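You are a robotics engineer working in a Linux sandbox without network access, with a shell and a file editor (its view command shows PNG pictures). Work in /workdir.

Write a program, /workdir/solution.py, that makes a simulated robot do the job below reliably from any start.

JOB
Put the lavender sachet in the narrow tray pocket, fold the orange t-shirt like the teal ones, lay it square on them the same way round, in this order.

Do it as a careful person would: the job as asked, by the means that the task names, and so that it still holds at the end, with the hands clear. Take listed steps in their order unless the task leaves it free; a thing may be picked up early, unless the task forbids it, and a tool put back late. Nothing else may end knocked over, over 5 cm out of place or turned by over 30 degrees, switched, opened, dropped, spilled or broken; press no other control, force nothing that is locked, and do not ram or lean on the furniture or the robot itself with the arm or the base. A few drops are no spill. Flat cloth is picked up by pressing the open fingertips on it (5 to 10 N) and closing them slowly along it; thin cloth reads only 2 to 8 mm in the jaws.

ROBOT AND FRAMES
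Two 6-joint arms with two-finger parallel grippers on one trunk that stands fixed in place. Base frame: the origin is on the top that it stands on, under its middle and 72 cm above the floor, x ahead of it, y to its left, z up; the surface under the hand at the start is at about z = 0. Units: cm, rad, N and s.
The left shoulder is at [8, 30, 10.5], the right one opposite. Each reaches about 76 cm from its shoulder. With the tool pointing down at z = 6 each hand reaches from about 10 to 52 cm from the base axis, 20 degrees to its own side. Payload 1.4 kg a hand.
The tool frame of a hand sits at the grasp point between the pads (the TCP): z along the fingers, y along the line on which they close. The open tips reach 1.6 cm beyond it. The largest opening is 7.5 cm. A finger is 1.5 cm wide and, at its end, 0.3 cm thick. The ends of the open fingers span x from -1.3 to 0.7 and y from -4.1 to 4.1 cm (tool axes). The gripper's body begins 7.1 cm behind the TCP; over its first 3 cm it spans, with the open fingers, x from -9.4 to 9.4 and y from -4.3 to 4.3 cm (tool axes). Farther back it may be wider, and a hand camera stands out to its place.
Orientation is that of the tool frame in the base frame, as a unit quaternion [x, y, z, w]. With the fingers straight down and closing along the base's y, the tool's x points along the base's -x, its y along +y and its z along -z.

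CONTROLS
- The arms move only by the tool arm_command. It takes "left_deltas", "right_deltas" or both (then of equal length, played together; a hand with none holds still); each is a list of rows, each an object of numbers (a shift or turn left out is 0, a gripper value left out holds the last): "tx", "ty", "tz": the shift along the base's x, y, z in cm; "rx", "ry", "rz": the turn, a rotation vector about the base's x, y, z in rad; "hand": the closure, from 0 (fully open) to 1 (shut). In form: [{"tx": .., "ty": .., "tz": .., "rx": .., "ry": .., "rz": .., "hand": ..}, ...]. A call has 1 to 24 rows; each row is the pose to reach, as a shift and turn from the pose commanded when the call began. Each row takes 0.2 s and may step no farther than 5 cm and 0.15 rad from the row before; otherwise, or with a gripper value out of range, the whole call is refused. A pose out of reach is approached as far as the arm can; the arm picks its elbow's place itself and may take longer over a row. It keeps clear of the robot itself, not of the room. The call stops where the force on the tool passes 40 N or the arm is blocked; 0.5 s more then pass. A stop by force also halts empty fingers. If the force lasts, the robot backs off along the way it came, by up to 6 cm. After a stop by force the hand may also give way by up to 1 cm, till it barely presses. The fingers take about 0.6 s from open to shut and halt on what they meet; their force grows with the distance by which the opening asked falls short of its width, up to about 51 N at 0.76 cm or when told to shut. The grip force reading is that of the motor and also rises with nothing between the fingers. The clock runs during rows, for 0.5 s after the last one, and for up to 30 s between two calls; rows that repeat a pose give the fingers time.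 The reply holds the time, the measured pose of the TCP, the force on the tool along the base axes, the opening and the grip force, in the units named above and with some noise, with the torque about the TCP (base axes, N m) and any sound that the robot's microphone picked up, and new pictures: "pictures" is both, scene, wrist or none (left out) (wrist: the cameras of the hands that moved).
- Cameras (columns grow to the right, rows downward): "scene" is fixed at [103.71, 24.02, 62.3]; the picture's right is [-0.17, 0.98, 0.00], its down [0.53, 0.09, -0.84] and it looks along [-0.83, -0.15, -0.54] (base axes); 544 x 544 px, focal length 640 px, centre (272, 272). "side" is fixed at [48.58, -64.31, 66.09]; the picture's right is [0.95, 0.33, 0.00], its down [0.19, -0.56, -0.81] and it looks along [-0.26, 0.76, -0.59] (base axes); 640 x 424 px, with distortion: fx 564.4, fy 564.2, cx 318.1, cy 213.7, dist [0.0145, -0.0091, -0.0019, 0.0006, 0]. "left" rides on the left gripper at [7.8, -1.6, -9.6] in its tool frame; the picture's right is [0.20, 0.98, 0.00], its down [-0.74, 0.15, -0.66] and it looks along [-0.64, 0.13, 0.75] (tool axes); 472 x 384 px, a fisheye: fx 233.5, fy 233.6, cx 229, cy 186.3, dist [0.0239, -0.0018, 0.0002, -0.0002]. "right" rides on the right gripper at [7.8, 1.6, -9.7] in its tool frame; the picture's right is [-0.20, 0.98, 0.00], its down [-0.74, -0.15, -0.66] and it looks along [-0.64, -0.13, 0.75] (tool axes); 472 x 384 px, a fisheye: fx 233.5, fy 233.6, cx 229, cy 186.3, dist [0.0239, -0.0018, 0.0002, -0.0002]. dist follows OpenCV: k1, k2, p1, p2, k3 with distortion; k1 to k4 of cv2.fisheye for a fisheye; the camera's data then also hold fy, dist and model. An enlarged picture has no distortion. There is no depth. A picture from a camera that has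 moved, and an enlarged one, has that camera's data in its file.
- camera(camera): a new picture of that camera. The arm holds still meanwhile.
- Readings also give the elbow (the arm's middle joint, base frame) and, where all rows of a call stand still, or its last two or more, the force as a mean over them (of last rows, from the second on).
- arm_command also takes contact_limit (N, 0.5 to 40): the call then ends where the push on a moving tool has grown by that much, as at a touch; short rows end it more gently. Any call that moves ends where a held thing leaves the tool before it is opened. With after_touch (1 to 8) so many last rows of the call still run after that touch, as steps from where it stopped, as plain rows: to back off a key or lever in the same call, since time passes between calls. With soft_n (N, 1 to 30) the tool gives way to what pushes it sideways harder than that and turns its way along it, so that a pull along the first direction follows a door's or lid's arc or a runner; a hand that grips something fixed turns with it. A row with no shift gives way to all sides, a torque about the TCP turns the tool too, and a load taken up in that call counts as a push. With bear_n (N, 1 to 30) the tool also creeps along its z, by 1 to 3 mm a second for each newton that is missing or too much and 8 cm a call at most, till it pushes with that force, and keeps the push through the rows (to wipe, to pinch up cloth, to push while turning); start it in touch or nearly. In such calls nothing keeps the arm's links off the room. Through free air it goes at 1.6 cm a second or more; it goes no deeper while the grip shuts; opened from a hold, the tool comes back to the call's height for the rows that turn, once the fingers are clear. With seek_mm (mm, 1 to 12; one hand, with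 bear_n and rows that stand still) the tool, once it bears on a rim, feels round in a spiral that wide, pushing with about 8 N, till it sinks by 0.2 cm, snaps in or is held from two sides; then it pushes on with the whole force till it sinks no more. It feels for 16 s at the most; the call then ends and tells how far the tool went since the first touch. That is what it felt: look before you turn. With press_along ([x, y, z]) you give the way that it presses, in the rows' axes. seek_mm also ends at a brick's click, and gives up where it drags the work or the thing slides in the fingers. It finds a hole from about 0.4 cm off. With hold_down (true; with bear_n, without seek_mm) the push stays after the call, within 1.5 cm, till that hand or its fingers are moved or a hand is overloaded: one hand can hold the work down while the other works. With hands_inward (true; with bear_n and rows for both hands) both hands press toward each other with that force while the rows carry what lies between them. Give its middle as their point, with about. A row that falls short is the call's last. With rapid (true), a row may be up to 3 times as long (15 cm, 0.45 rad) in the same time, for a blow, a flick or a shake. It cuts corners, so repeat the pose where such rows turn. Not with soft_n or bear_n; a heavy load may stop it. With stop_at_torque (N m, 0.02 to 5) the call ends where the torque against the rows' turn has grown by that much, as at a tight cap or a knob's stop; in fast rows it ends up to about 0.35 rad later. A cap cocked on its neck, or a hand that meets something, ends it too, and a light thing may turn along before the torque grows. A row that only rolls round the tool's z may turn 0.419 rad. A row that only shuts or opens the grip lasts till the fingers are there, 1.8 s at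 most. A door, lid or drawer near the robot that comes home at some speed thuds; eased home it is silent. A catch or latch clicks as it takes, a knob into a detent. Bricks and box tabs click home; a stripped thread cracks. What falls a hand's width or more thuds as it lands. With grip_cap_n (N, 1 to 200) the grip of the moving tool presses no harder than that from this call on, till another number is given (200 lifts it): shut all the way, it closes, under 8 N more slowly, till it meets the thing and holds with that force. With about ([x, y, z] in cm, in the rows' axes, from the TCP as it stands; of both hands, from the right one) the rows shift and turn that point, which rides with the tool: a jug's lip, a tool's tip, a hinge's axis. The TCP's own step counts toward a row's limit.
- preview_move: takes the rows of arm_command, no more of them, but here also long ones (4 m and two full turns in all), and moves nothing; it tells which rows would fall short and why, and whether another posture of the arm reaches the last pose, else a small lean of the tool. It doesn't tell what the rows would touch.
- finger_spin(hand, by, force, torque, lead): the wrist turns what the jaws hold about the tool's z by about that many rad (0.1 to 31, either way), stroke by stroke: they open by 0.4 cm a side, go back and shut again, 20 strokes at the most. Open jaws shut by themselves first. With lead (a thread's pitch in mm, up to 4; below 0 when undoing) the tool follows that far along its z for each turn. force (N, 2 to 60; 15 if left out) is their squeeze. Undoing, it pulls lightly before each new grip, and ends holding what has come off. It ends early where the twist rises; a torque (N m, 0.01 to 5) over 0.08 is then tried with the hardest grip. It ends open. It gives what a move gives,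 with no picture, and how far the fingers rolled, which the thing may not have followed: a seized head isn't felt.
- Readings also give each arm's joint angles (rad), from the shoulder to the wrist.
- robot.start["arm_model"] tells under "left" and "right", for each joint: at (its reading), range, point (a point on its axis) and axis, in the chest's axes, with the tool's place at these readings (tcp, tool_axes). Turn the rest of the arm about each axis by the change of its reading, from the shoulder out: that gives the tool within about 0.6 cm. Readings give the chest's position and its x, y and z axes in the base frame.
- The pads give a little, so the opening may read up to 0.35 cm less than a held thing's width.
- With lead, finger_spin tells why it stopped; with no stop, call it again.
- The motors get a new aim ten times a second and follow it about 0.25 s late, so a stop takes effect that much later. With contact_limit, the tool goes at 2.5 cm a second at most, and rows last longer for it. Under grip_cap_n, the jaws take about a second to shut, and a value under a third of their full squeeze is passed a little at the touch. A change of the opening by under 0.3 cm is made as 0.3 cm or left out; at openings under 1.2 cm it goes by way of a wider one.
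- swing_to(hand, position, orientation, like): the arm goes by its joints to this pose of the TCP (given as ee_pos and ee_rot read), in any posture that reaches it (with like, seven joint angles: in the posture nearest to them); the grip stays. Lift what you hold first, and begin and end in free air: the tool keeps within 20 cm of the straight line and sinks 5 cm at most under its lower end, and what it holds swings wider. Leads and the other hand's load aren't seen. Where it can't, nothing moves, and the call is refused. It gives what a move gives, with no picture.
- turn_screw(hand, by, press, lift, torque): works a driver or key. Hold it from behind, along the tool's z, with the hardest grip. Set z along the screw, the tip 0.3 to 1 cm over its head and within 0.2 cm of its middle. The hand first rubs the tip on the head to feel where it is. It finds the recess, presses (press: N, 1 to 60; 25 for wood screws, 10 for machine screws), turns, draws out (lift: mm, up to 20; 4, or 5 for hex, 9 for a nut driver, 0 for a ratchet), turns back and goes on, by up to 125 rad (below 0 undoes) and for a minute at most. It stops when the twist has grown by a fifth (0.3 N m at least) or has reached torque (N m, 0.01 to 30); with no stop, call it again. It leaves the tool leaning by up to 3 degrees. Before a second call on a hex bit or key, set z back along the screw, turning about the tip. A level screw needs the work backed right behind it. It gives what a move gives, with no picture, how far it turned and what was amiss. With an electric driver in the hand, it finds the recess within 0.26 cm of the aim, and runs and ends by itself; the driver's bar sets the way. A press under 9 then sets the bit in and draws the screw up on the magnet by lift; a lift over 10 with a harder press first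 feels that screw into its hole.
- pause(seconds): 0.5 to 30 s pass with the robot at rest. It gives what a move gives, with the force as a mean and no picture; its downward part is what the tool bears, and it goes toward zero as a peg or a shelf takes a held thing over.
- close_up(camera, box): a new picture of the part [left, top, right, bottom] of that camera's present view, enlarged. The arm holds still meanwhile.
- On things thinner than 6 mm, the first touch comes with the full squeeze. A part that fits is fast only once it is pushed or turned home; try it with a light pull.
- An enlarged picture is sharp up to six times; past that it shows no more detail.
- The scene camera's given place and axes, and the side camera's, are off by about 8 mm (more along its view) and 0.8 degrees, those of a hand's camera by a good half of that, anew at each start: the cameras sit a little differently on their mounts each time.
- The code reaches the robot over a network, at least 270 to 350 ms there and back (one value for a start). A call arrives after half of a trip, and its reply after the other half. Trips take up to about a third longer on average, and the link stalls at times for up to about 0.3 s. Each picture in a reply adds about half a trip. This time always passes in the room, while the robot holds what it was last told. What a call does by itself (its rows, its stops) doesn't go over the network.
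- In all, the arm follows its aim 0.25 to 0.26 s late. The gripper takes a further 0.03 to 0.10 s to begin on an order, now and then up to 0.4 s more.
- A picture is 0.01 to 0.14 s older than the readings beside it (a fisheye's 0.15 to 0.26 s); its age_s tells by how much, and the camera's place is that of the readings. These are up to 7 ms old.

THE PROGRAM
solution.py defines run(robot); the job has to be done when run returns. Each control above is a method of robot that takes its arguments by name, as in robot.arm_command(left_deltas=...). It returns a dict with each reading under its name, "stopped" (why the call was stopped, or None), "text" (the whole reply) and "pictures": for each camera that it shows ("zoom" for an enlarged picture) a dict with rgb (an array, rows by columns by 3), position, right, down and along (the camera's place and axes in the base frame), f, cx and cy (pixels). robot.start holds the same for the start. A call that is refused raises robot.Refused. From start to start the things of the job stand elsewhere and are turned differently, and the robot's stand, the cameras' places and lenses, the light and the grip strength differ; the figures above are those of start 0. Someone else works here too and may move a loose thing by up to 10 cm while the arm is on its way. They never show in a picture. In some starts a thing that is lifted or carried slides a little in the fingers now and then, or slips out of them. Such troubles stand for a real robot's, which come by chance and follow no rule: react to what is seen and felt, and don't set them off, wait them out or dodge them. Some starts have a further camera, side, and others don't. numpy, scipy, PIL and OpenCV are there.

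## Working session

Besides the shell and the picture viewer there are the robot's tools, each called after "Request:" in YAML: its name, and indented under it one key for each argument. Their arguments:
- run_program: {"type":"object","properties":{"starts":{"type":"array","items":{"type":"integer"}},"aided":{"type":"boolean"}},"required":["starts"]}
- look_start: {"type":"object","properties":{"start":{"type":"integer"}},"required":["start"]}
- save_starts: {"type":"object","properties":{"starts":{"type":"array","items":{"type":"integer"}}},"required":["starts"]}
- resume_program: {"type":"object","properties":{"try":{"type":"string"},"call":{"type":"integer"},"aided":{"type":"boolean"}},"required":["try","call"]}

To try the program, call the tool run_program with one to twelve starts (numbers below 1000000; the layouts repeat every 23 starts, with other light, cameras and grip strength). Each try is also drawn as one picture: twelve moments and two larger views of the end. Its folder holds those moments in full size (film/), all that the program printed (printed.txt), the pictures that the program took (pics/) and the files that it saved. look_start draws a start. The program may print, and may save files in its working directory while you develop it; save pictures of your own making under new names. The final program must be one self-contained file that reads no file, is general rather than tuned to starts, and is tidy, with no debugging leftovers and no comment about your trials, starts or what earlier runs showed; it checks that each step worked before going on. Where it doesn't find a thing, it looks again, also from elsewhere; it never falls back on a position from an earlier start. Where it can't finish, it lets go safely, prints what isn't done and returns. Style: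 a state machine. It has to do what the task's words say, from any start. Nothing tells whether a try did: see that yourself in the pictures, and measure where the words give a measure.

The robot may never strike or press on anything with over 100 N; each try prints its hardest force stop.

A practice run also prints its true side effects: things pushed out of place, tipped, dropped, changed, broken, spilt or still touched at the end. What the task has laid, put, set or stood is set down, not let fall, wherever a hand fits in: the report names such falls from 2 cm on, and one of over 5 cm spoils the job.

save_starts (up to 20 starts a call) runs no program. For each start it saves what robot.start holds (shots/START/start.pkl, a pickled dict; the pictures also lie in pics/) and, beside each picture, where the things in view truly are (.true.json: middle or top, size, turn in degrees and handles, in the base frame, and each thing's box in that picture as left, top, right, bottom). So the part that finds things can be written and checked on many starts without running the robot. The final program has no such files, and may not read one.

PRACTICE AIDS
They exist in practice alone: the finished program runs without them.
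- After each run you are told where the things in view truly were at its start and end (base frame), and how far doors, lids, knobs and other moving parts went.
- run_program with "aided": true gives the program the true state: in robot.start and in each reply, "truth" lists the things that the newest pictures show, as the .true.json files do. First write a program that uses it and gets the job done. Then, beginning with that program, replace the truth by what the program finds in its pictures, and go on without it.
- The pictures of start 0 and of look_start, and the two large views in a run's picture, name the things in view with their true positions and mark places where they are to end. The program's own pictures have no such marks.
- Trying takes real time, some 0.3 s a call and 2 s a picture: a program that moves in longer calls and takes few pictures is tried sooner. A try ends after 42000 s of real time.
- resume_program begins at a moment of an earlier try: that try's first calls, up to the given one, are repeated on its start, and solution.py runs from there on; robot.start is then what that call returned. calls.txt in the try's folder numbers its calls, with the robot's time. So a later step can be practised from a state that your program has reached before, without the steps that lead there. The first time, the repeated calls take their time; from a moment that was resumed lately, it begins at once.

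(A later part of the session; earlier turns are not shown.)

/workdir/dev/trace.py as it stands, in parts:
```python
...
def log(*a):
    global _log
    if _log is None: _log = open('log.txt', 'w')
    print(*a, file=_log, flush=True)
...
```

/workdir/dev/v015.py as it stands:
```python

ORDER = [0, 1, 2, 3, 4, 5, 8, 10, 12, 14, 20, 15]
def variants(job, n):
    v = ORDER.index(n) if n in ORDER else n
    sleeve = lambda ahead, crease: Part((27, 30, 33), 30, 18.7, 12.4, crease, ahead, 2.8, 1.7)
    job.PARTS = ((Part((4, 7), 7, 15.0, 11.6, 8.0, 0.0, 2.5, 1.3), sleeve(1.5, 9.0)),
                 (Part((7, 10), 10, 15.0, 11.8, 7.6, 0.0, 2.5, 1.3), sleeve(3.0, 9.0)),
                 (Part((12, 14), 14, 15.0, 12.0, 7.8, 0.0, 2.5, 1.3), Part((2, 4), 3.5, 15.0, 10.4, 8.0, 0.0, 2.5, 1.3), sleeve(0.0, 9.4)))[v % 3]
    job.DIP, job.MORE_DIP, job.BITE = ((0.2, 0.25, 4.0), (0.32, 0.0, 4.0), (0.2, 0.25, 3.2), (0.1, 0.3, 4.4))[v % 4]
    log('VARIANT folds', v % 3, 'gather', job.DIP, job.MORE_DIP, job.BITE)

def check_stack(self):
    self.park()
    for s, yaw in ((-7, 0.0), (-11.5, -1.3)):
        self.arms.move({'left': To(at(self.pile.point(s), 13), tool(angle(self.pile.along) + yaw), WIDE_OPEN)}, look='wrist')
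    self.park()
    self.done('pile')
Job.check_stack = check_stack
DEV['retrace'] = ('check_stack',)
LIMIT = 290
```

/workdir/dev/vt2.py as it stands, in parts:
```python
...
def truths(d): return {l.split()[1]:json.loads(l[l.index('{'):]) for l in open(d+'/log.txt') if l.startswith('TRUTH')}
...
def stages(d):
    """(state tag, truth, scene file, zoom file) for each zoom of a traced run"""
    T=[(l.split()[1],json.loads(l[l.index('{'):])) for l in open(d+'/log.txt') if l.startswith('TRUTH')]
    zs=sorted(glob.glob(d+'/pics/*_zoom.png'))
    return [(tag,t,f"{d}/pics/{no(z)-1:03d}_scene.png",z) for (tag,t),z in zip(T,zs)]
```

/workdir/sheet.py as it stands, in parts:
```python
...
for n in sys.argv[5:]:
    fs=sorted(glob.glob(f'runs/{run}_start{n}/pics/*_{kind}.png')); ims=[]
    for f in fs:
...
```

Request:
run_program:
  starts: [0,1,2,3,4,5,8,10,12,14,20,15]
  aided: true

```text
start 0: the program ran to its end; ended at 242 s after 75 calls; force stops 0; side effects: none; picture: runs/015_start0/film.png
truly, at the start (base frame, cm): lavender sachet middle [51.0, 12.0, 1.1], turned 100.0 degrees; narrow tray pocket top [47.3, 30.2, 0.6], turned 91.0 degrees; orange t-shirt middle [28.8, -18.3, 3.2], its own corners (two of the hem, then the upper outer ends) [[36.7, -18.8, 0.1], [29.4, -18.7, 0.1], [25.1, -7.9, 0.1], [33.3, -26.6, 0.1]], the middle of its top edge [20.7, -15.1, 0.5], 21% lying open; folded teal t-shirt middle [30.9, 29.8, 3.7], turned 91.0 degrees; laundry tray middle [34.1, 30.0, 1.2], turned 91.0 degrees; folded teal t-shirt middle [30.6, 30.1, 1.6], turned 90.0 degrees
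truly, at the end (base frame, cm): lavender sachet middle [47.1, 29.7, 1.7], turned 84.0 degrees; narrow tray pocket top [47.3, 30.2, 0.6], turned 91.0 degrees; orange t-shirt middle [29.8, 30.6, 6.3], its own corners (two of the hem, then the upper outer ends) [[34.7, 31.9, 4.9], [21.6, 30.8, 4.9], [25.7, 34.4, 6.5], [35.5, 20.7, 2.9]], the middle of its top edge [17.6, 25.1, 4.8], 31% lying open; folded teal t-shirt middle [29.0, 28.4, 3.7], turned 106.0 degrees; folded teal t-shirt middle [30.6, 30.1, 1.6], turned 90.0 degrees; laundry tray middle [34.1, 30.0, 1.2], turned 91.0 degrees
stack: stopped in row 11 (left hand): the arm was blocked; the commanded pose is now the measured one
letting go: stopped in row 7 (left hand): the arm was blocked; the commanded pose is now the measured one
stack: the shirt is not in sight
stack: the shirt is not in sight
stack: the shirt is not in sight
stack: the shirt is not in sight
stack: the shirt is not in sight
stack: the shirt is not in sight
stack: the shirt is not in sight
stack: the shirt is not in sight
stack: the shirt is not in sight
Not done: lay it on the pile

start 1: the program ran to its end; ended at 262 s after 84 calls; force stops 0; side effects: none; picture: runs/015_start1/film.png
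truly, at the start (base frame, cm): lavender sachet middle [50.2, 17.1, 1.1], turned 96.0 degrees; narrow tray pocket top [44.6, 34.4, 0.6], turned 84.0 degrees; orange t-shirt middle [34.2, -14.9, 3.2], its own corners (two of the hem, then the upper outer ends) [[42.0, -13.5, 0.1], [34.9, -15.1, 0.1], [28.2, -5.6, 0.1], [40.5, -21.9, 0.1]], the middle of its top edge [25.6, -13.6, 0.5], 21% lying open; laundry tray middle [31.4, 35.8, 1.2], turned 84.0 degrees; folded teal t-shirt middle [28.3, 35.9, 3.7], turned 84.0 degrees; folded teal t-shirt middle [28.2, 36.8, 1.6], turned 83.0 degrees; bulb guard middle [35.7, -28.3, -32.5], turned 90.0 degrees
truly, at the end (base frame, cm): lavender sachet middle [44.2, 34.4, 1.7], turned 83.0 degrees; narrow tray pocket top [44.6, 34.4, 0.6], turned 84.0 degrees; orange t-shirt middle [34.3, 38.1, 4.7], its own corners (two of the hem, then the upper outer ends) [[41.8, 30.4, 3.1], [35.4, 37.3, 5.9], [36.9, 48.2, 2.0], [27.1, 25.6, 3.7]], the middle of its top edge [21.9, 40.7, 6.8], 42% lying open; folded teal t-shirt middle [28.3, 35.9, 3.7], turned 84.0 degrees; folded teal t-shirt middle [28.1, 36.8, 1.6], turned 83.0 degrees; laundry tray middle [31.4, 35.8, 1.2], turned 84.0 degrees
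stack: stopped in row 11 (left hand): the arm was blocked; the commanded pose is now the measured one
stack: the shirt is not in sight
stack: the shirt is not in sight
stack: the shirt is not in sight
stack: the shirt is not in sight
stack: the shirt is not in sight
stack: the shirt is not in sight
stack: the shirt is not in sight
stack: the shirt is not in sight
stack: the shirt is not in sight
Not done: lay it on the pile

start 2: the program ran to its end; ended at 282 s after 86 calls; force stops 0; side effects: none; picture: runs/015_start2/film.png
truly, at the start (base frame, cm): lavender sachet middle [51.3, 0.7, 1.1], turned 85.0 degrees; narrow tray pocket top [47.5, 21.4, 0.6], turned 92.0 degrees; orange t-shirt middle [36.3, -31.3, 3.2], its own corners (two of the hem, then the upper outer ends) [[44.1, -29.8, 0.1], [37.0, -31.5, 0.1], [30.1, -22.1, 0.1], [42.8, -38.2, 0.1]], the middle of its top edge [27.7, -30.1, 0.5], 20% lying open; folded teal t-shirt middle [31.2, 20.6, 3.7], turned 92.0 degrees; laundry tray middle [34.3, 20.9, 1.2], turned 92.0 degrees; folded teal t-shirt middle [30.7, 20.9, 1.6], turned 91.0 degrees
truly, at the end (base frame, cm): lavender sachet middle [47.4, 22.1, 1.7], turned 87.0 degrees; narrow tray pocket top [47.5, 21.6, 0.6], turned 92.0 degrees; orange t-shirt middle [42.0, -13.3, 0.9], its own corners (two of the hem, then the upper outer ends) [[22.2, -18.0, 0.8], [27.6, -2.3, 0.2], [48.5, -3.2, 1.8], [49.3, -18.3, 3.4]], the middle of its top edge [62.0, -14.3, 0.1], 55% lying open; folded teal t-shirt middle [31.1, 20.7, 3.7], turned 93.0 degrees; folded teal t-shirt middle [30.6, 21.0, 1.6], turned 92.0 degrees; laundry tray middle [34.2, 21.1, 1.2], turned 92.0 degrees
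fold_in_half: the fingers keep closing on nothing
fold_in_half: the fingers keep closing on nothing
fold_in_half: the left hand cannot work at [59.3 -9.6  4.8]
fold_in_half: the left hand cannot work at [59.3 -9.6  4.8]
fold_in_half: the left hand cannot work at [59.3 -9.6  4.8]
fold_in_half: the left hand cannot work at [59.3 -9.6  4.8]
fold_in_half: the left hand cannot work at [59.3 -9.6  4.8]
fold_in_half: the left hand cannot work at [59.3 -9.6  4.8]
fold_in_half: the left hand cannot work at [59.3 -9.6  4.8]
fold_in_half: the left hand cannot work at [59.3 -9.6  4.8]
Not done: fold the t-shirt; lay it on the pile

start 3: the program ran to its end; ended at 218 s after 71 calls; force stops 0; side effects: none; picture: runs/015_start3/film.png
truly, at the start (base frame, cm): lavender sachet middle [48.7, 11.8, 1.1], turned 84.0 degrees; narrow tray pocket top [46.7, 31.2, 0.6], turned 94.0 degrees; orange t-shirt middle [37.5, -20.8, 3.2], its own corners (two of the hem, then the upper outer ends) [[45.4, -20.7, 0.1], [38.1, -21.2, 0.1], [33.0, -10.7, 0.1], [42.6, -28.8, 0.1]], the middle of its top edge [29.2, -18.2, 0.5], 20% lying open; folded teal t-shirt middle [30.4, 29.9, 3.7], turned 94.0 degrees; laundry tray middle [33.5, 30.3, 1.2], turned 94.0 degrees; folded teal t-shirt middle [29.9, 30.0, 1.6], turned 93.0 degrees
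truly, at the end (base frame, cm): lavender sachet middle [46.8, 31.7, 1.7], turned 94.0 degrees; narrow tray pocket top [46.7, 31.2, 0.6], turned 94.0 degrees; orange t-shirt middle [29.8, 26.6, 6.2], its own corners (two of the hem, then the upper outer ends) [[24.8, 22.6, 5.4], [21.6, 27.3, 5.6], [26.1, 32.5, 5.8], [28.4, 24.5, 5.6]], the middle of its top edge [18.9, 23.7, 5.2], 28% lying open; folded teal t-shirt middle [28.8, 26.4, 3.7], turned 105.0 degrees; folded teal t-shirt middle [29.9, 29.9, 1.6], turned 93.0 degrees; laundry tray middle [33.5, 30.3, 1.2], turned 94.0 degrees
Done.

start 4: the program ran to its end; ended at 222 s after 71 calls; force stops 0; side effects: none; picture: runs/015_start4/film.png
truly, at the start (base frame, cm): lavender sachet middle [48.6, 10.5, 1.1], turned 80.0 degrees; narrow tray pocket top [46.8, 30.7, 0.6], turned 91.0 degrees; orange t-shirt middle [31.5, -18.8, 3.2], its own corners (two of the hem, then the upper outer ends) [[38.9, -21.7, 0.1], [32.0, -19.4, 0.1], [31.2, -7.8, 0.1], [33.3, -28.1, 0.1]], the middle of its top edge [24.9, -13.2, 0.5], 21% lying open; folded teal t-shirt middle [30.5, 30.1, 3.7], turned 92.0 degrees; laundry tray middle [33.6, 30.4, 1.2], turned 91.0 degrees; folded teal t-shirt middle [30.0, 30.4, 1.6], turned 91.0 degrees
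truly, at the end (base frame, cm): lavender sachet middle [46.4, 30.5, 1.7], turned 91.0 degrees; narrow tray pocket top [46.8, 30.7, 0.6], turned 91.0 degrees; orange t-shirt middle [31.7, 32.1, 6.5], its own corners (two of the hem, then the upper outer ends) [[38.1, 29.9, 4.9], [29.1, 36.4, 6.5], [32.2, 39.1, 5.7], [30.4, 20.3, 2.6]], the middle of its top edge [18.5, 30.3, 4.8], 32% lying open; folded teal t-shirt middle [30.3, 29.9, 3.7], turned 92.0 degrees; folded teal t-shirt middle [30.0, 30.4, 1.6], turned 91.0 degrees; laundry tray middle [33.5, 30.4, 1.2], turned 91.0 degrees
stack: stopped in row 11 (left hand): the arm was blocked; the commanded pose is now the measured one
stack: the shirt is not in sight
stack: the shirt is not in sight
stack: the shirt is not in sight
stack: the shirt is not in sight
stack: the shirt is not in sight
stack: the shirt is not in sight
stack: the shirt is not in sight
stack: the shirt is not in sight
stack: the shirt is not in sight
Not done: lay it on the pile

start 5: the program ran to its end; ended at 291 s after 93 calls; force stops 0; side effects: none; picture: runs/015_start5/film.png
truly, at the start (base frame, cm): lavender sachet middle [53.4, 8.0, 1.1], turned 92.0 degrees; narrow tray pocket top [49.7, 25.5, 0.6], turned 87.0 degrees; orange t-shirt middle [36.6, -24.0, 3.2], its own corners (two of the hem, then the upper outer ends) [[44.5, -24.0, 0.1], [37.2, -24.4, 0.1], [32.1, -13.9, 0.1], [41.7, -32.0, 0.1]], the middle of its top edge [28.3, -21.3, 0.5], 21% lying open; folded teal t-shirt middle [33.4, 26.1, 3.7], turned 88.0 degrees; laundry tray middle [36.5, 26.2, 1.2], turned 87.0 degrees; folded teal t-shirt middle [33.2, 26.7, 1.6], turned 87.0 degrees
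truly, at the end (base frame, cm): lavender sachet middle [49.5, 26.2, 1.7], turned 88.0 degrees; narrow tray pocket top [49.7, 25.5, 0.6], turned 87.0 degrees; orange t-shirt middle [46.4, -5.8, 1.0], its own corners (two of the hem, then the upper outer ends) [[27.2, -11.2, 1.3], [29.8, 3.7, 0.9], [49.6, -1.3, 1.2], [52.2, -12.0, 3.9]], the middle of its top edge [66.0, -3.9, 0.7], 50% lying open; laundry tray middle [36.5, 26.2, 1.2], turned 87.0 degrees; folded teal t-shirt middle [33.4, 26.1, 3.7], turned 88.0 degrees; folded teal t-shirt middle [33.2, 26.7, 1.6], turned 87.0 degrees; dryer lid middle [43.7, -20.0, -34.2], turned 90.0 degrees
fold_in_half: the fingers keep closing on nothing
fold_in_half: the fingers keep closing on nothing
fold_in_half: the fingers keep closing on nothing
time limit

start 8: the program ran to its end; ended at 192 s after 60 calls; force stops 0; side effects: none; picture: runs/015_start8/film.png
truly, at the start (base frame, cm): lavender sachet middle [49.2, 10.2, 1.1], turned 106.0 degrees; narrow tray pocket top [46.7, 30.5, 0.6], turned 92.0 degrees; orange t-shirt middle [35.1, -21.3, 3.2], its own corners (two of the hem, then the upper outer ends) [[43.0, -21.9, 0.1], [35.7, -21.7, 0.1], [31.5, -10.8, 0.1], [39.4, -29.7, 0.1]], the middle of its top edge [27.1, -17.9, 0.5], 20% lying open; folded teal t-shirt middle [30.3, 29.8, 3.7], turned 92.0 degrees; laundry tray middle [33.4, 30.1, 1.2], turned 92.0 degrees; folded teal t-shirt middle [29.8, 30.1, 1.6], turned 91.0 degrees
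truly, at the end (base frame, cm): lavender sachet middle [46.4, 30.2, 1.7], turned 89.0 degrees; narrow tray pocket top [46.6, 30.5, 0.6], turned 92.0 degrees; orange t-shirt middle [25.8, -4.8, 1.4], its own corners (two of the hem, then the upper outer ends) [[18.7, -6.9, 1.4], [18.3, -2.6, 0.6], [25.2, 1.8, 1.5], [25.0, -12.7, 1.3]], the middle of its top edge [14.6, -3.3, 0.2], 29% lying open; folded teal t-shirt middle [30.3, 29.8, 3.7], turned 92.0 degrees; folded teal t-shirt middle [29.8, 30.1, 1.6], turned 91.0 degrees; laundry tray middle [33.4, 30.1, 1.2], turned 92.0 degrees
stack: the folded shirt's sides don't show
stack: the folded shirt's sides don't show
stack: the folded shirt's sides don't show
stack: the folded shirt's sides don't show
stack: the folded shirt's sides don't show
stack: the folded shirt's sides don't show
stack: the folded shirt's sides don't show
stack: the folded shirt's sides don't show
stack: the folded shirt's sides don't show
stack: the folded shirt's sides don't show
Not done: lay it on the pile

start 10: the program ran to its end; ended at 236 s after 71 calls; force stops 0; side effects: none; picture: runs/015_start10/film.png
truly, at the start (base frame, cm): lavender sachet middle [53.1, 7.5, 1.1], turned 98.0 degrees; narrow tray pocket top [49.9, 24.5, 0.6], turned 87.0 degrees; orange t-shirt middle [32.9, -22.5, 3.2], its own corners (two of the hem, then the upper outer ends) [[40.8, -21.9, 0.1], [33.6, -22.9, 0.1], [27.7, -12.8, 0.1], [38.6, -30.1, 0.1]], the middle of its top edge [24.5, -20.5, 0.5], 21% lying open; folded teal t-shirt middle [33.5, 25.1, 3.7], turned 88.0 degrees; laundry tray middle [36.6, 25.2, 1.2], turned 87.0 degrees; folded teal t-shirt middle [33.3, 25.7, 1.6], turned 87.0 degrees
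truly, at the end (base frame, cm): lavender sachet middle [49.6, 25.0, 1.7], turned 83.0 degrees; narrow tray pocket top [49.9, 24.5, 0.6], turned 87.0 degrees; orange t-shirt middle [36.6, 23.8, 5.2], its own corners (two of the hem, then the upper outer ends) [[47.4, 18.4, 2.9], [45.6, 20.8, 4.3], [28.2, 29.2, 4.8], [30.4, 15.4, 5.2]], the middle of its top edge [20.2, 23.1, 4.9], 40% lying open; folded teal t-shirt middle [31.7, 22.5, 3.7], turned 97.0 degrees; folded teal t-shirt middle [33.3, 25.7, 1.6], turned 87.0 degrees; laundry tray middle [36.6, 25.2, 1.2], turned 87.0 degrees
Done.

start 12: the program ran to its end; ended at 245 s after 71 calls; force stops 0; side effects: none; picture: runs/015_start12/film.png
truly, at the start (base frame, cm): lavender sachet middle [52.0, 20.3, 1.1], turned 111.0 degrees; narrow tray pocket top [45.1, 40.8, 0.6], turned 90.0 degrees; orange t-shirt middle [38.5, -10.6, 3.2], its own corners (two of the hem, then the upper outer ends) [[46.1, -12.9, 0.1], [39.0, -11.1, 0.1], [37.3, 0.4, 0.1], [40.9, -19.7, 0.1]], the middle of its top edge [31.4, -5.5, 0.5], 20% lying open; laundry tray middle [31.9, 40.8, 1.2], turned 90.0 degrees; folded teal t-shirt middle [28.7, 40.6, 3.7], turned 90.0 degrees; folded teal t-shirt middle [28.5, 41.0, 1.6], turned 89.0 degrees
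truly, at the end (base frame, cm): lavender sachet middle [45.9, 41.0, 1.7], turned -91.0 degrees; narrow tray pocket top [45.1, 40.8, 0.6], turned 90.0 degrees; orange t-shirt middle [28.0, 40.1, 6.3], its own corners (two of the hem, then the upper outer ends) [[19.5, 34.1, 5.6], [24.3, 48.6, 6.5], [28.9, 46.5, 5.6], [28.9, 34.9, 5.6]], the middle of its top edge [16.0, 38.9, 4.9], 29% lying open; folded teal t-shirt middle [26.9, 38.0, 3.7], turned 99.0 degrees; folded teal t-shirt middle [28.5, 41.0, 1.6], turned 89.0 degrees; laundry tray middle [31.9, 40.8, 1.2], turned 90.0 degrees
Done.

start 14: the simulator could not run this start; take another

start 20: the simulator could not run this start; take another

start 15: the program ran to its end; ended at 291 s after 88 calls; force stops 0; side effects: none; picture: runs/015_start15/film.png
truly, at the start (base frame, cm): lavender sachet middle [45.1, 24.4, 1.1], turned 85.0 degrees; narrow tray pocket top [42.0, 44.9, 0.6], turned 89.0 degrees; orange t-shirt middle [35.1, -3.1, 3.2], its own corners (two of the hem, then the upper outer ends) [[42.8, -1.0, 0.1], [35.8, -3.3, 0.1], [28.3, 5.6, 0.1], [42.0, -9.5, 0.1]], the middle of its top edge [26.4, -2.5, 0.5], 21% lying open; laundry tray middle [28.8, 45.1, 1.2], turned 89.0 degrees; folded teal t-shirt middle [25.6, 44.9, 3.7], turned 90.0 degrees; folded teal t-shirt middle [25.4, 45.4, 1.6], turned 89.0 degrees
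truly, at the end (base frame, cm): lavender sachet middle [42.3, 44.0, 1.7], turned -91.0 degrees; narrow tray pocket top [42.0, 44.9, 0.6], turned 89.0 degrees; orange t-shirt middle [32.1, 37.8, 4.7], its own corners (two of the hem, then the upper outer ends) [[46.0, 26.0, 0.6], [30.3, 32.1, 3.2], [23.8, 53.0, 5.0], [36.2, 36.9, 5.2]], the middle of its top edge [24.7, 35.3, 3.1], 36% lying open; folded teal t-shirt middle [25.6, 44.9, 3.7], turned 90.0 degrees; folded teal t-shirt middle [25.4, 45.4, 1.6], turned 89.0 degrees; laundry tray middle [28.7, 45.1, 1.2], turned 89.0 degrees
time limit
```

```bash
cd /workdir
ls runs | grep 015; for n in 0 3 8; do echo == $n; grep -v '^TRUTH\|^END' runs/015_start$n/log.txt | sed -n '/STATE fold_in_half/,$p' | cut -c1-330 | head -34; done
```

```text
015_start0
015_start1
015_start10
015_start12
015_start14
015_start15
015_start2
015_start20
015_start3
015_start4
015_start5
015_start8
== 0
STATE fold_in_half
  MEASURE hem [16.1, -4.9] dir 2.9 len 43.6 width 14.4 area 753 neck s,t [42.3, -1.8]
[177.9 real 12] n12 gap5.1 l cmd[55.4, 4.7, 4.8] at[55.6, 4.7, 6.2] Fz4.1 w4.83 r cmd[56.2, -10.4, 4.8] at[56.2, -11.0, 5.3] Fz-1.4 w4.85 right/left
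  GRIP left [57.3, 4.6] moved [0.4, 0.0]  yaw -64 z [0.21, -0.43, -0.88]
  GRIP right [59.0, -10.1] moved [1.3, 0.1]  yaw 70 z [0.16, 0.45, -0.88]
[192.5 real 345] n13 gap5.1 l cmd[55.8, 4.7, -0.9] at[56.1, 4.4, 0.2] Fz1.1 w0.3 r cmd[57.5, -10.4, -0.9] at[57.8, -10.1, 0.7] Fz0.6 w0.23 
[197.0 real 119] n18 gap4.3 l cmd[19.0, 2.9, 3.0] at[19.3, 2.7, 3.4] Fz2.6 w0.3 r cmd[19.8, -12.3, 3.0] at[19.8, -12.0, 3.5] Fz3.2 w0.23 
[199.4 real 73] n7 gap2.3 l cmd[15.9, 2.7, 10.0] at[15.9, 2.9, 9.5] Fz-3.6 w2.81 r cmd[16.6, -12.4, 10.0] at[16.5, -12.5, 9.6] Fz-3.0 w2.78 
STATE stack
[202.6 real 15] n11 gap5.7 l cmd[26.0, 22.1, 19.0] at[26.0, 22.1, 18.8] Fz-3.5 w2.81 r cmd[26.0, -29.9, 19.0] at[26.0, -29.7, 18.9] Fz-3.2 w2.78 scene
[206.3 real 9] n8 gap6.7 l cmd[20.4, 2.8, 5.3] at[20.4, 2.7, 5.6] Fz2.5 w5.52 r cmd[21.2, -13.5, 5.3] at[21.6, -13.4, 5.4] Fz1.8 w5.54 right/left
  GRIP left [20.3, 4.7] moved [-0.0, 0.6]  yaw 3 z [0.01, -0.2, -0.98]
  GRIP right [21.3, -15.3] moved [0.0, -0.5]  yaw 3 z [-0.01, 0.2, -0.98]
[210.9 real 123] n16 gap7.3 l cmd[20.4, 1.5, -0.2] at[20.8, 1.2, 0.2] Fz1.1 w0.76 r cmd[21.1, -12.1, -0.2] at[21.2, -11.7, 0.6] Fz6.4 w0.69 
[216.7 real 195] n24 gap9.4 l cmd[42.2, 37.2, 24.1] at[41.8, 36.3, 24.0] Fz-4.3 w0.71 r cmd[42.0, 22.9, 24.1] at[41.6, 22.9, 24.6] Fz-4.6 w0.46 
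[218.3 real 58] n4 gap11.4 l cmd[42.2, 37.2, 23.1] at[41.8, 36.4, 23.3] Fz-2.9 w0.71 r cmd[42.0, 22.9, 23.1] at[41.7, 22.9, 23.8] Fz-3.3 w0.46 scene
[223.0 real 149] n15 gap10.2 l cmd[24.9, 37.4, 5.5] at[25.3, 36.8, 6.3] Fz3.1 w0.74 r cmd[24.7, 23.1, 5.5] at[25.1, 24.1, 6.4] Fz2.3 w0.46 
  FAULT stopped in row 11 (left hand): the arm was blocked; the commanded pose is now the measured one | time_s: 225.9 left_ee_pos: [24.28, 41.38, 8.17] left_ee_rot: [0.031, 0.948, -0.315, 0.015] left_force: [0.8, 0.2, -1.0] left_ft_torque: [-0.04, -0.05, 0.01] left_grip_width: 3.24 left_gripper_force: 0.1 left_joint angles: [-0
[225.9 real 87] n12 gap10.5 l cmd[25.0, 43.9, 13.5] at[24.3, 40.4, 6.9] Fz-1.0 w3.24 r cmd[24.6, 16.6, 13.5] at[24.8, 18.6, 7.9] Fz1.2 w3.15 
TROUBLE stack stopped in row 11 (left hand): the arm was blocked; the commanded pose is now the measured one
[227.6 real 35] n1 gap14.4 l cmd[24.3, 40.4, 6.8] at[24.2, 40.4, 6.6] Fz-0.4 w0.0 r cmd[24.8, 18.6, 4.4] at[24.9, 19.2, 5.5] Fz4.4 w0.0 
  FAULT stopped in row 7 (left hand): the arm was blocked; the commanded pose is now the measured one | time_s: 230.9 left_ee_pos: [23.57, 40.59, 8.79] left_ee_rot: [0.045, 0.952, -0.299, 0.04] left_force: [-2.7, -3.3, 0.6] left_ft_torque: [-0.07, 0.04, -0.01] left_grip_width: 2.81 left_gripper_force: 0.0 left_joint angles: [-0.
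[230.9 real 58] n8 gap14.4 l cmd[24.3, 40.4, 13.8] at[23.6, 39.7, 7.5] Fz0.6 w2.81 r cmd[24.8, 18.6, 11.4] at[24.9, 19.7, 6.6] Fz2.6 w2.76 
STATE stack
[234.4 real 43] n13 gap17.3 l cmd[26.0, 22.1, 19.0] at[25.9, 22.5, 18.5] Fz-3.3 w0.0 r cmd[26.0, -29.9, 19.0] at[26.2, -29.7, 18.3] Fz-2.2 w0.0 scene
TROUBLE stack the shirt is not in sight
[237.1 real 11] n4 gap41.4 l cmd[26.0, 22.1, 6.8] at[26.0, 22.4, 6.6] Fz1.8 w0.0 r cmd[26.0, -29.9, 2.0] at[26.2, -29.8, 2.1] Fz3.8 w0.0 
[239.6 real 46] n7 gap41.4 l cmd[26.0, 22.1, 13.8] at[26.0, 22.5, 13.0] Fz-3.6 w2.81 r cmd[26.0, -29.9, 9.0] at[25.9, -29.9, 8.4] Fz-3.5 w2.81 
[241.4 real 5] n5 gap41.5 l cmd[26.0, 22.1, 19.0] at[26.1, 22.5, 18.5] Fz-4.2 w2.81 r cmd[26.0, -29.9, 19.0] at[26.0, -30.0, 18.2] Fz-2.5 w2.81 scene
STATE stack
TROUBLE stack the shirt is not in sight
STATE stack
TROUBLE stack the shirt is not in sight
STATE stack
== 3
STATE fold_in_half
  MEASURE hem [16.8, -3.3] dir -0.4 len 41.7 width 15.7 area 779 neck s,t [41.4, 0.8]
[167.6 real 9] n12 gap5.1 l cmd[54.8, 4.1, 4.8] at[54.6, 4.2, 5.5] Fz-0.1 w4.83 r cmd[54.7, -11.1, 4.8] at[54.9, -11.5, 5.5] Fz0.6 w4.86 right/left
  GRIP left [58.3, 3.8] moved [2.0, -0.0]  yaw -68 z [0.18, -0.44, -0.88]
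  GRIP right [59.2, -11.0] moved [3.0, -0.0]  yaw 67 z [0.19, 0.44, -0.88]
[172.6 real 101] n13 gap5.1 l cmd[56.8, 4.0, -0.9] at[57.0, 3.3, 1.0] Fz5.6 w0.34 r cmd[57.7, -11.1, -0.9] at[57.7, -10.4, 1.3] Fz2.2 w0.27 
[177.1 real 148] n18 gap4.7 l cmd[20.2, 4.3, 3.0] at[20.5, 3.6, 3.7] Fz2.6 w0.34 r cmd[20.1, -10.9, 3.0] at[20.4, -9.8, 4.0] Fz2.7 w0.27 
[179.3 real 83] n7 gap2.8 l cmd[17.1, 4.3, 10.0] at[17.2, 4.3, 9.3] Fz-2.6 w2.82 r cmd[17.0, -10.9, 10.0] at[17.1, -10.8, 9.4] Fz-3.6 w2.82 
STATE stack
[182.3 real 23] n11 gap6.6 l cmd[26.0, 22.7, 19.0] at[25.9, 22.7, 19.0] Fz-2.4 w2.82 r cmd[26.0, -29.3, 19.0] at[25.7, -29.0, 18.6] Fz-3.8 w2.82 scene
[185.9 real 10] n8 gap3.4 l cmd[21.6, 3.9, 5.1] at[21.9, 3.8, 5.7] Fz3.4 w5.92 r cmd[21.5, -11.5, 5.1] at[21.3, -11.8, 5.5] Fz1.1 w5.92 right/left
  GRIP left [21.6, 4.8] moved [-0.0, -0.6]  yaw 0 z [-0.0, -0.1, -1.0]
  GRIP right [21.5, -12.6] moved [0.0, 0.4]  yaw 1 z [-0.2, 0.1, -0.98]
[190.4 real 136] n16 gap2.5 l cmd[21.5, 1.2, -0.2] at[21.7, 0.5, 0.9] Fz6.0 w0.82 r cmd[21.5, -9.0, -0.2] at[21.1, -8.7, 0.8] Fz6.8 w0.78 
[196.1 real 257] n24 gap5.7 l cmd[41.2, 36.9, 23.2] at[41.1, 36.6, 23.3] Fz-1.1 w0.75 r cmd[42.5, 26.2, 23.2] at[42.4, 26.1, 23.3] Fz-4.9 w0.71 
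[197.7 real 58] n4 gap8.8 l cmd[41.2, 36.9, 22.2] at[41.2, 36.6, 22.5] Fz0.7 w0.75 r cmd[42.5, 26.2, 22.2] at[42.4, 26.0, 22.7] Fz-2.9 w0.71 scene
[202.0 real 180] n14 gap7.0 l cmd[24.9, 35.0, 5.5] at[25.2, 34.8, 5.7] Fz1.2 w0.78 r cmd[26.2, 24.3, 5.5] at[26.7, 24.5, 7.2] Fz1.3 w0.71 
[205.2 real 114] n12 gap7.7 l cmd[24.2, 41.5, 13.5] at[24.1, 41.2, 13.0] Fz-0.6 w3.16 r cmd[27.0, 17.8, 13.5] at[26.6, 17.9, 12.8] Fz-1.2 w3.2 
STATE check_stack
[208.6 real 21] n13 gap20.0 l cmd[26.0, 22.7, 19.0] at[26.1, 22.7, 18.7] Fz-3.3 w3.16 r cmd[26.0, -29.3, 19.0] at[26.5, -28.7, 19.2] Fz3.1 w3.2 scene
[211.1 real 6] n5 gap44.1 l cmd[35.1, 30.8, 13.0] at[34.8, 30.5, 12.8] Fz-2.7 w7.51 left
[214.4 real 9] n12 gap44.7 l cmd[30.7, 30.2, 13.0] at[30.6, 30.3, 12.8] Fz1.4 w7.51 left
[217.4 real 7] n10 gap41.8 l cmd[26.0, 22.7, 19.0] at[26.1, 22.5, 18.7] Fz-2.2 w7.51 r cmd[26.0, -29.3, 19.0] at[26.4, -28.7, 19.1] Fz2.3 w3.2 scene
VERDICT s [-10.7, -9.0, 10.3, 8.7] t [6.8, -10.2, -10.3, 10.5] top 8.6 neck [-10.3, -0.0, 5.2] own [[-4.8, -2.6, 5.4], [-6.7, 2.7, 5.6], [-1.0, 6.6, 5.8], [-0.9, -1.7, 5.6]]
== 8
STATE fold_in_half
  MEASURE hem [14.9, -4.9] dir -0.2 len 43.7 width 15.2 area 839 neck s,t [42.6, 1.4]
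[171.7 real 12] n12 gap6.2 l cmd[54.8, 2.5, 4.8] at[55.0, 2.7, 5.8] Fz3.0 w4.8 r cmd[54.8, -12.7, 4.8] at[55.1, -12.9, 5.8] Fz2.7 w4.74 right/left
  GRIP left [57.9, 2.3] moved [1.6, -0.0]  yaw -67 z [0.22, -0.52, -0.83]
  GRIP right [58.1, -12.5] moved [1.9, -0.0]  yaw 67 z [0.19, 0.44, -0.88]
[181.5 real 230] n13 gap6.2 l cmd[56.4, 2.5, -0.9] at[56.9, 1.5, 1.2] Fz4.0 w0.32 r cmd[56.6, -12.7, -0.9] at[56.7, -12.1, 1.0] Fz5.2 w0.26 
[186.1 real 126] n18 gap4.8 l cmd[18.2, 2.6, 3.0] at[18.4, 2.0, 3.8] Fz3.2 w0.32 r cmd[18.2, -12.5, 3.0] at[18.5, -11.9, 3.6] Fz2.5 w0.26 
[188.4 real 67] n7 gap3.9 l cmd[15.1, 2.7, 10.0] at[15.2, 2.8, 9.4] Fz-4.8 w2.82 r cmd[15.0, -12.5, 10.0] at[14.8, -12.5, 9.5] Fz-3.8 w2.85 
STATE stack
[191.7 real 22] n12 gap6.9 l cmd[26.0, 21.4, 19.0] at[26.0, 21.4, 18.8] Fz-2.2 w2.82 r cmd[26.0, -30.6, 19.0] at[25.9, -30.5, 18.7] Fz-3.6 w2.85 scene
TROUBLE stack the folded shirt's sides don't show
STATE stack
TROUBLE stack the folded shirt's sides don't show
STATE stack
TROUBLE stack the folded shirt's sides don't show
STATE stack
TROUBLE stack the folded shirt's sides don't show
STATE stack
TROUBLE stack the folded shirt's sides don't show
STATE stack
TROUBLE stack the folded shirt's sides don't show
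STATE stack
TROUBLE stack the folded shirt's sides don't show
STATE stack
TROUBLE stack the folded shirt's sides don't show
STATE stack
TROUBLE stack the folded shirt's sides don't show
STATE stack
TROUBLE stack the folded shirt's sides don't show
VERDICT s [-16.5, 3.2, 4.7, -15.0] t [-43.2, -45.2, -25.2, -24.5] top 3.8 neck [-16.8, -32.5, 0.2] own [[-12.9, -36.3, 1.4], [-13.1, -32.0, 0.6], [-6.1, -27.8, 1.5], [-6.8, -42.3, 1.3]]
```

```bash
cd /workdir && cat > sheet2.py <<'E'
"""sheet2.py out cell run tags starts... : one row per start; tags = comma list of tag[:index] of the traced zooms"""
import sys,glob,json,os,numpy as np,cv2
out,cell,run,tags=sys.argv[1],int(sys.argv[2]),sys.argv[3],sys.argv[4].split(',')
rows=[]
for n in sys.argv[5:]:
    d=f'runs/{run}_start{n}'; T=[l.split()[1] for l in open(d+'/log.txt') if l.startswith('TRUTH')]; zs=sorted(glob.glob(d+'/pics/*_zoom.png')); ims=[]
    for t in tags:
        name,_,i=t.partition(':'); c=np.zeros((int(cell*.85),cell,3),np.uint8); fs=[z for k,z in zip(T,zs) if k==name]
        try:
            f=fs[int(i or 0)]; im=cv2.imread(f); s=min(cell/im.shape[1],c.shape[0]/im.shape[0]); im=cv2.resize(im,None,fx=s,fy=s,interpolation=cv2.INTER_AREA)[:c.shape[0],:cell]; c[:im.shape[0],:im.shape[1]]=im
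            for col,w in (((0,0,0),3),((255,255,255),1)): cv2.putText(c,n+':'+os.path.basename(f)[:3],(2,12),0,.45,col,w)
        except IndexError: pass
        ims.append(c)
    rows.append(np.hstack(ims))
k=int(os.environ.get('K',1)); rows+=[rows[0]*0]*(-len(rows)%k)
cv2.imwrite(out,np.vstack([np.hstack(rows[i:i+k]) for i in range(0,len(rows),k)]))
E
K=2 python sheet2.py /tmp/a.png 240 015 fold_sides:-1,stack:0,stack:1,check_stack:0 0 3 1 4 10 2 5 8 12 15; grep -h 'VARIANT' runs/015_start{0,3,1,4,10,2,5,8,12,15}/log.txt | tr '\n' ';'
```

```text
VARIANT folds 0 gather 0.2 0.25 4.0;VARIANT folds 0 gather 0.1 0.3 4.4;VARIANT folds 1 gather 0.32 0.0 4.0;VARIANT folds 1 gather 0.2 0.25 4.0;VARIANT folds 1 gather 0.1 0.3 4.4;VARIANT folds 2 gather 0.2 0.25 3.2;VARIANT folds 2 gather 0.32 0.0 4.0;VARIANT folds 0 gather 0.2 0.25 3.2;VARIANT folds 2 gather 0.2 0.25 4.0;VARIANT folds 2 gather 0.1 0.3 4.4;
```

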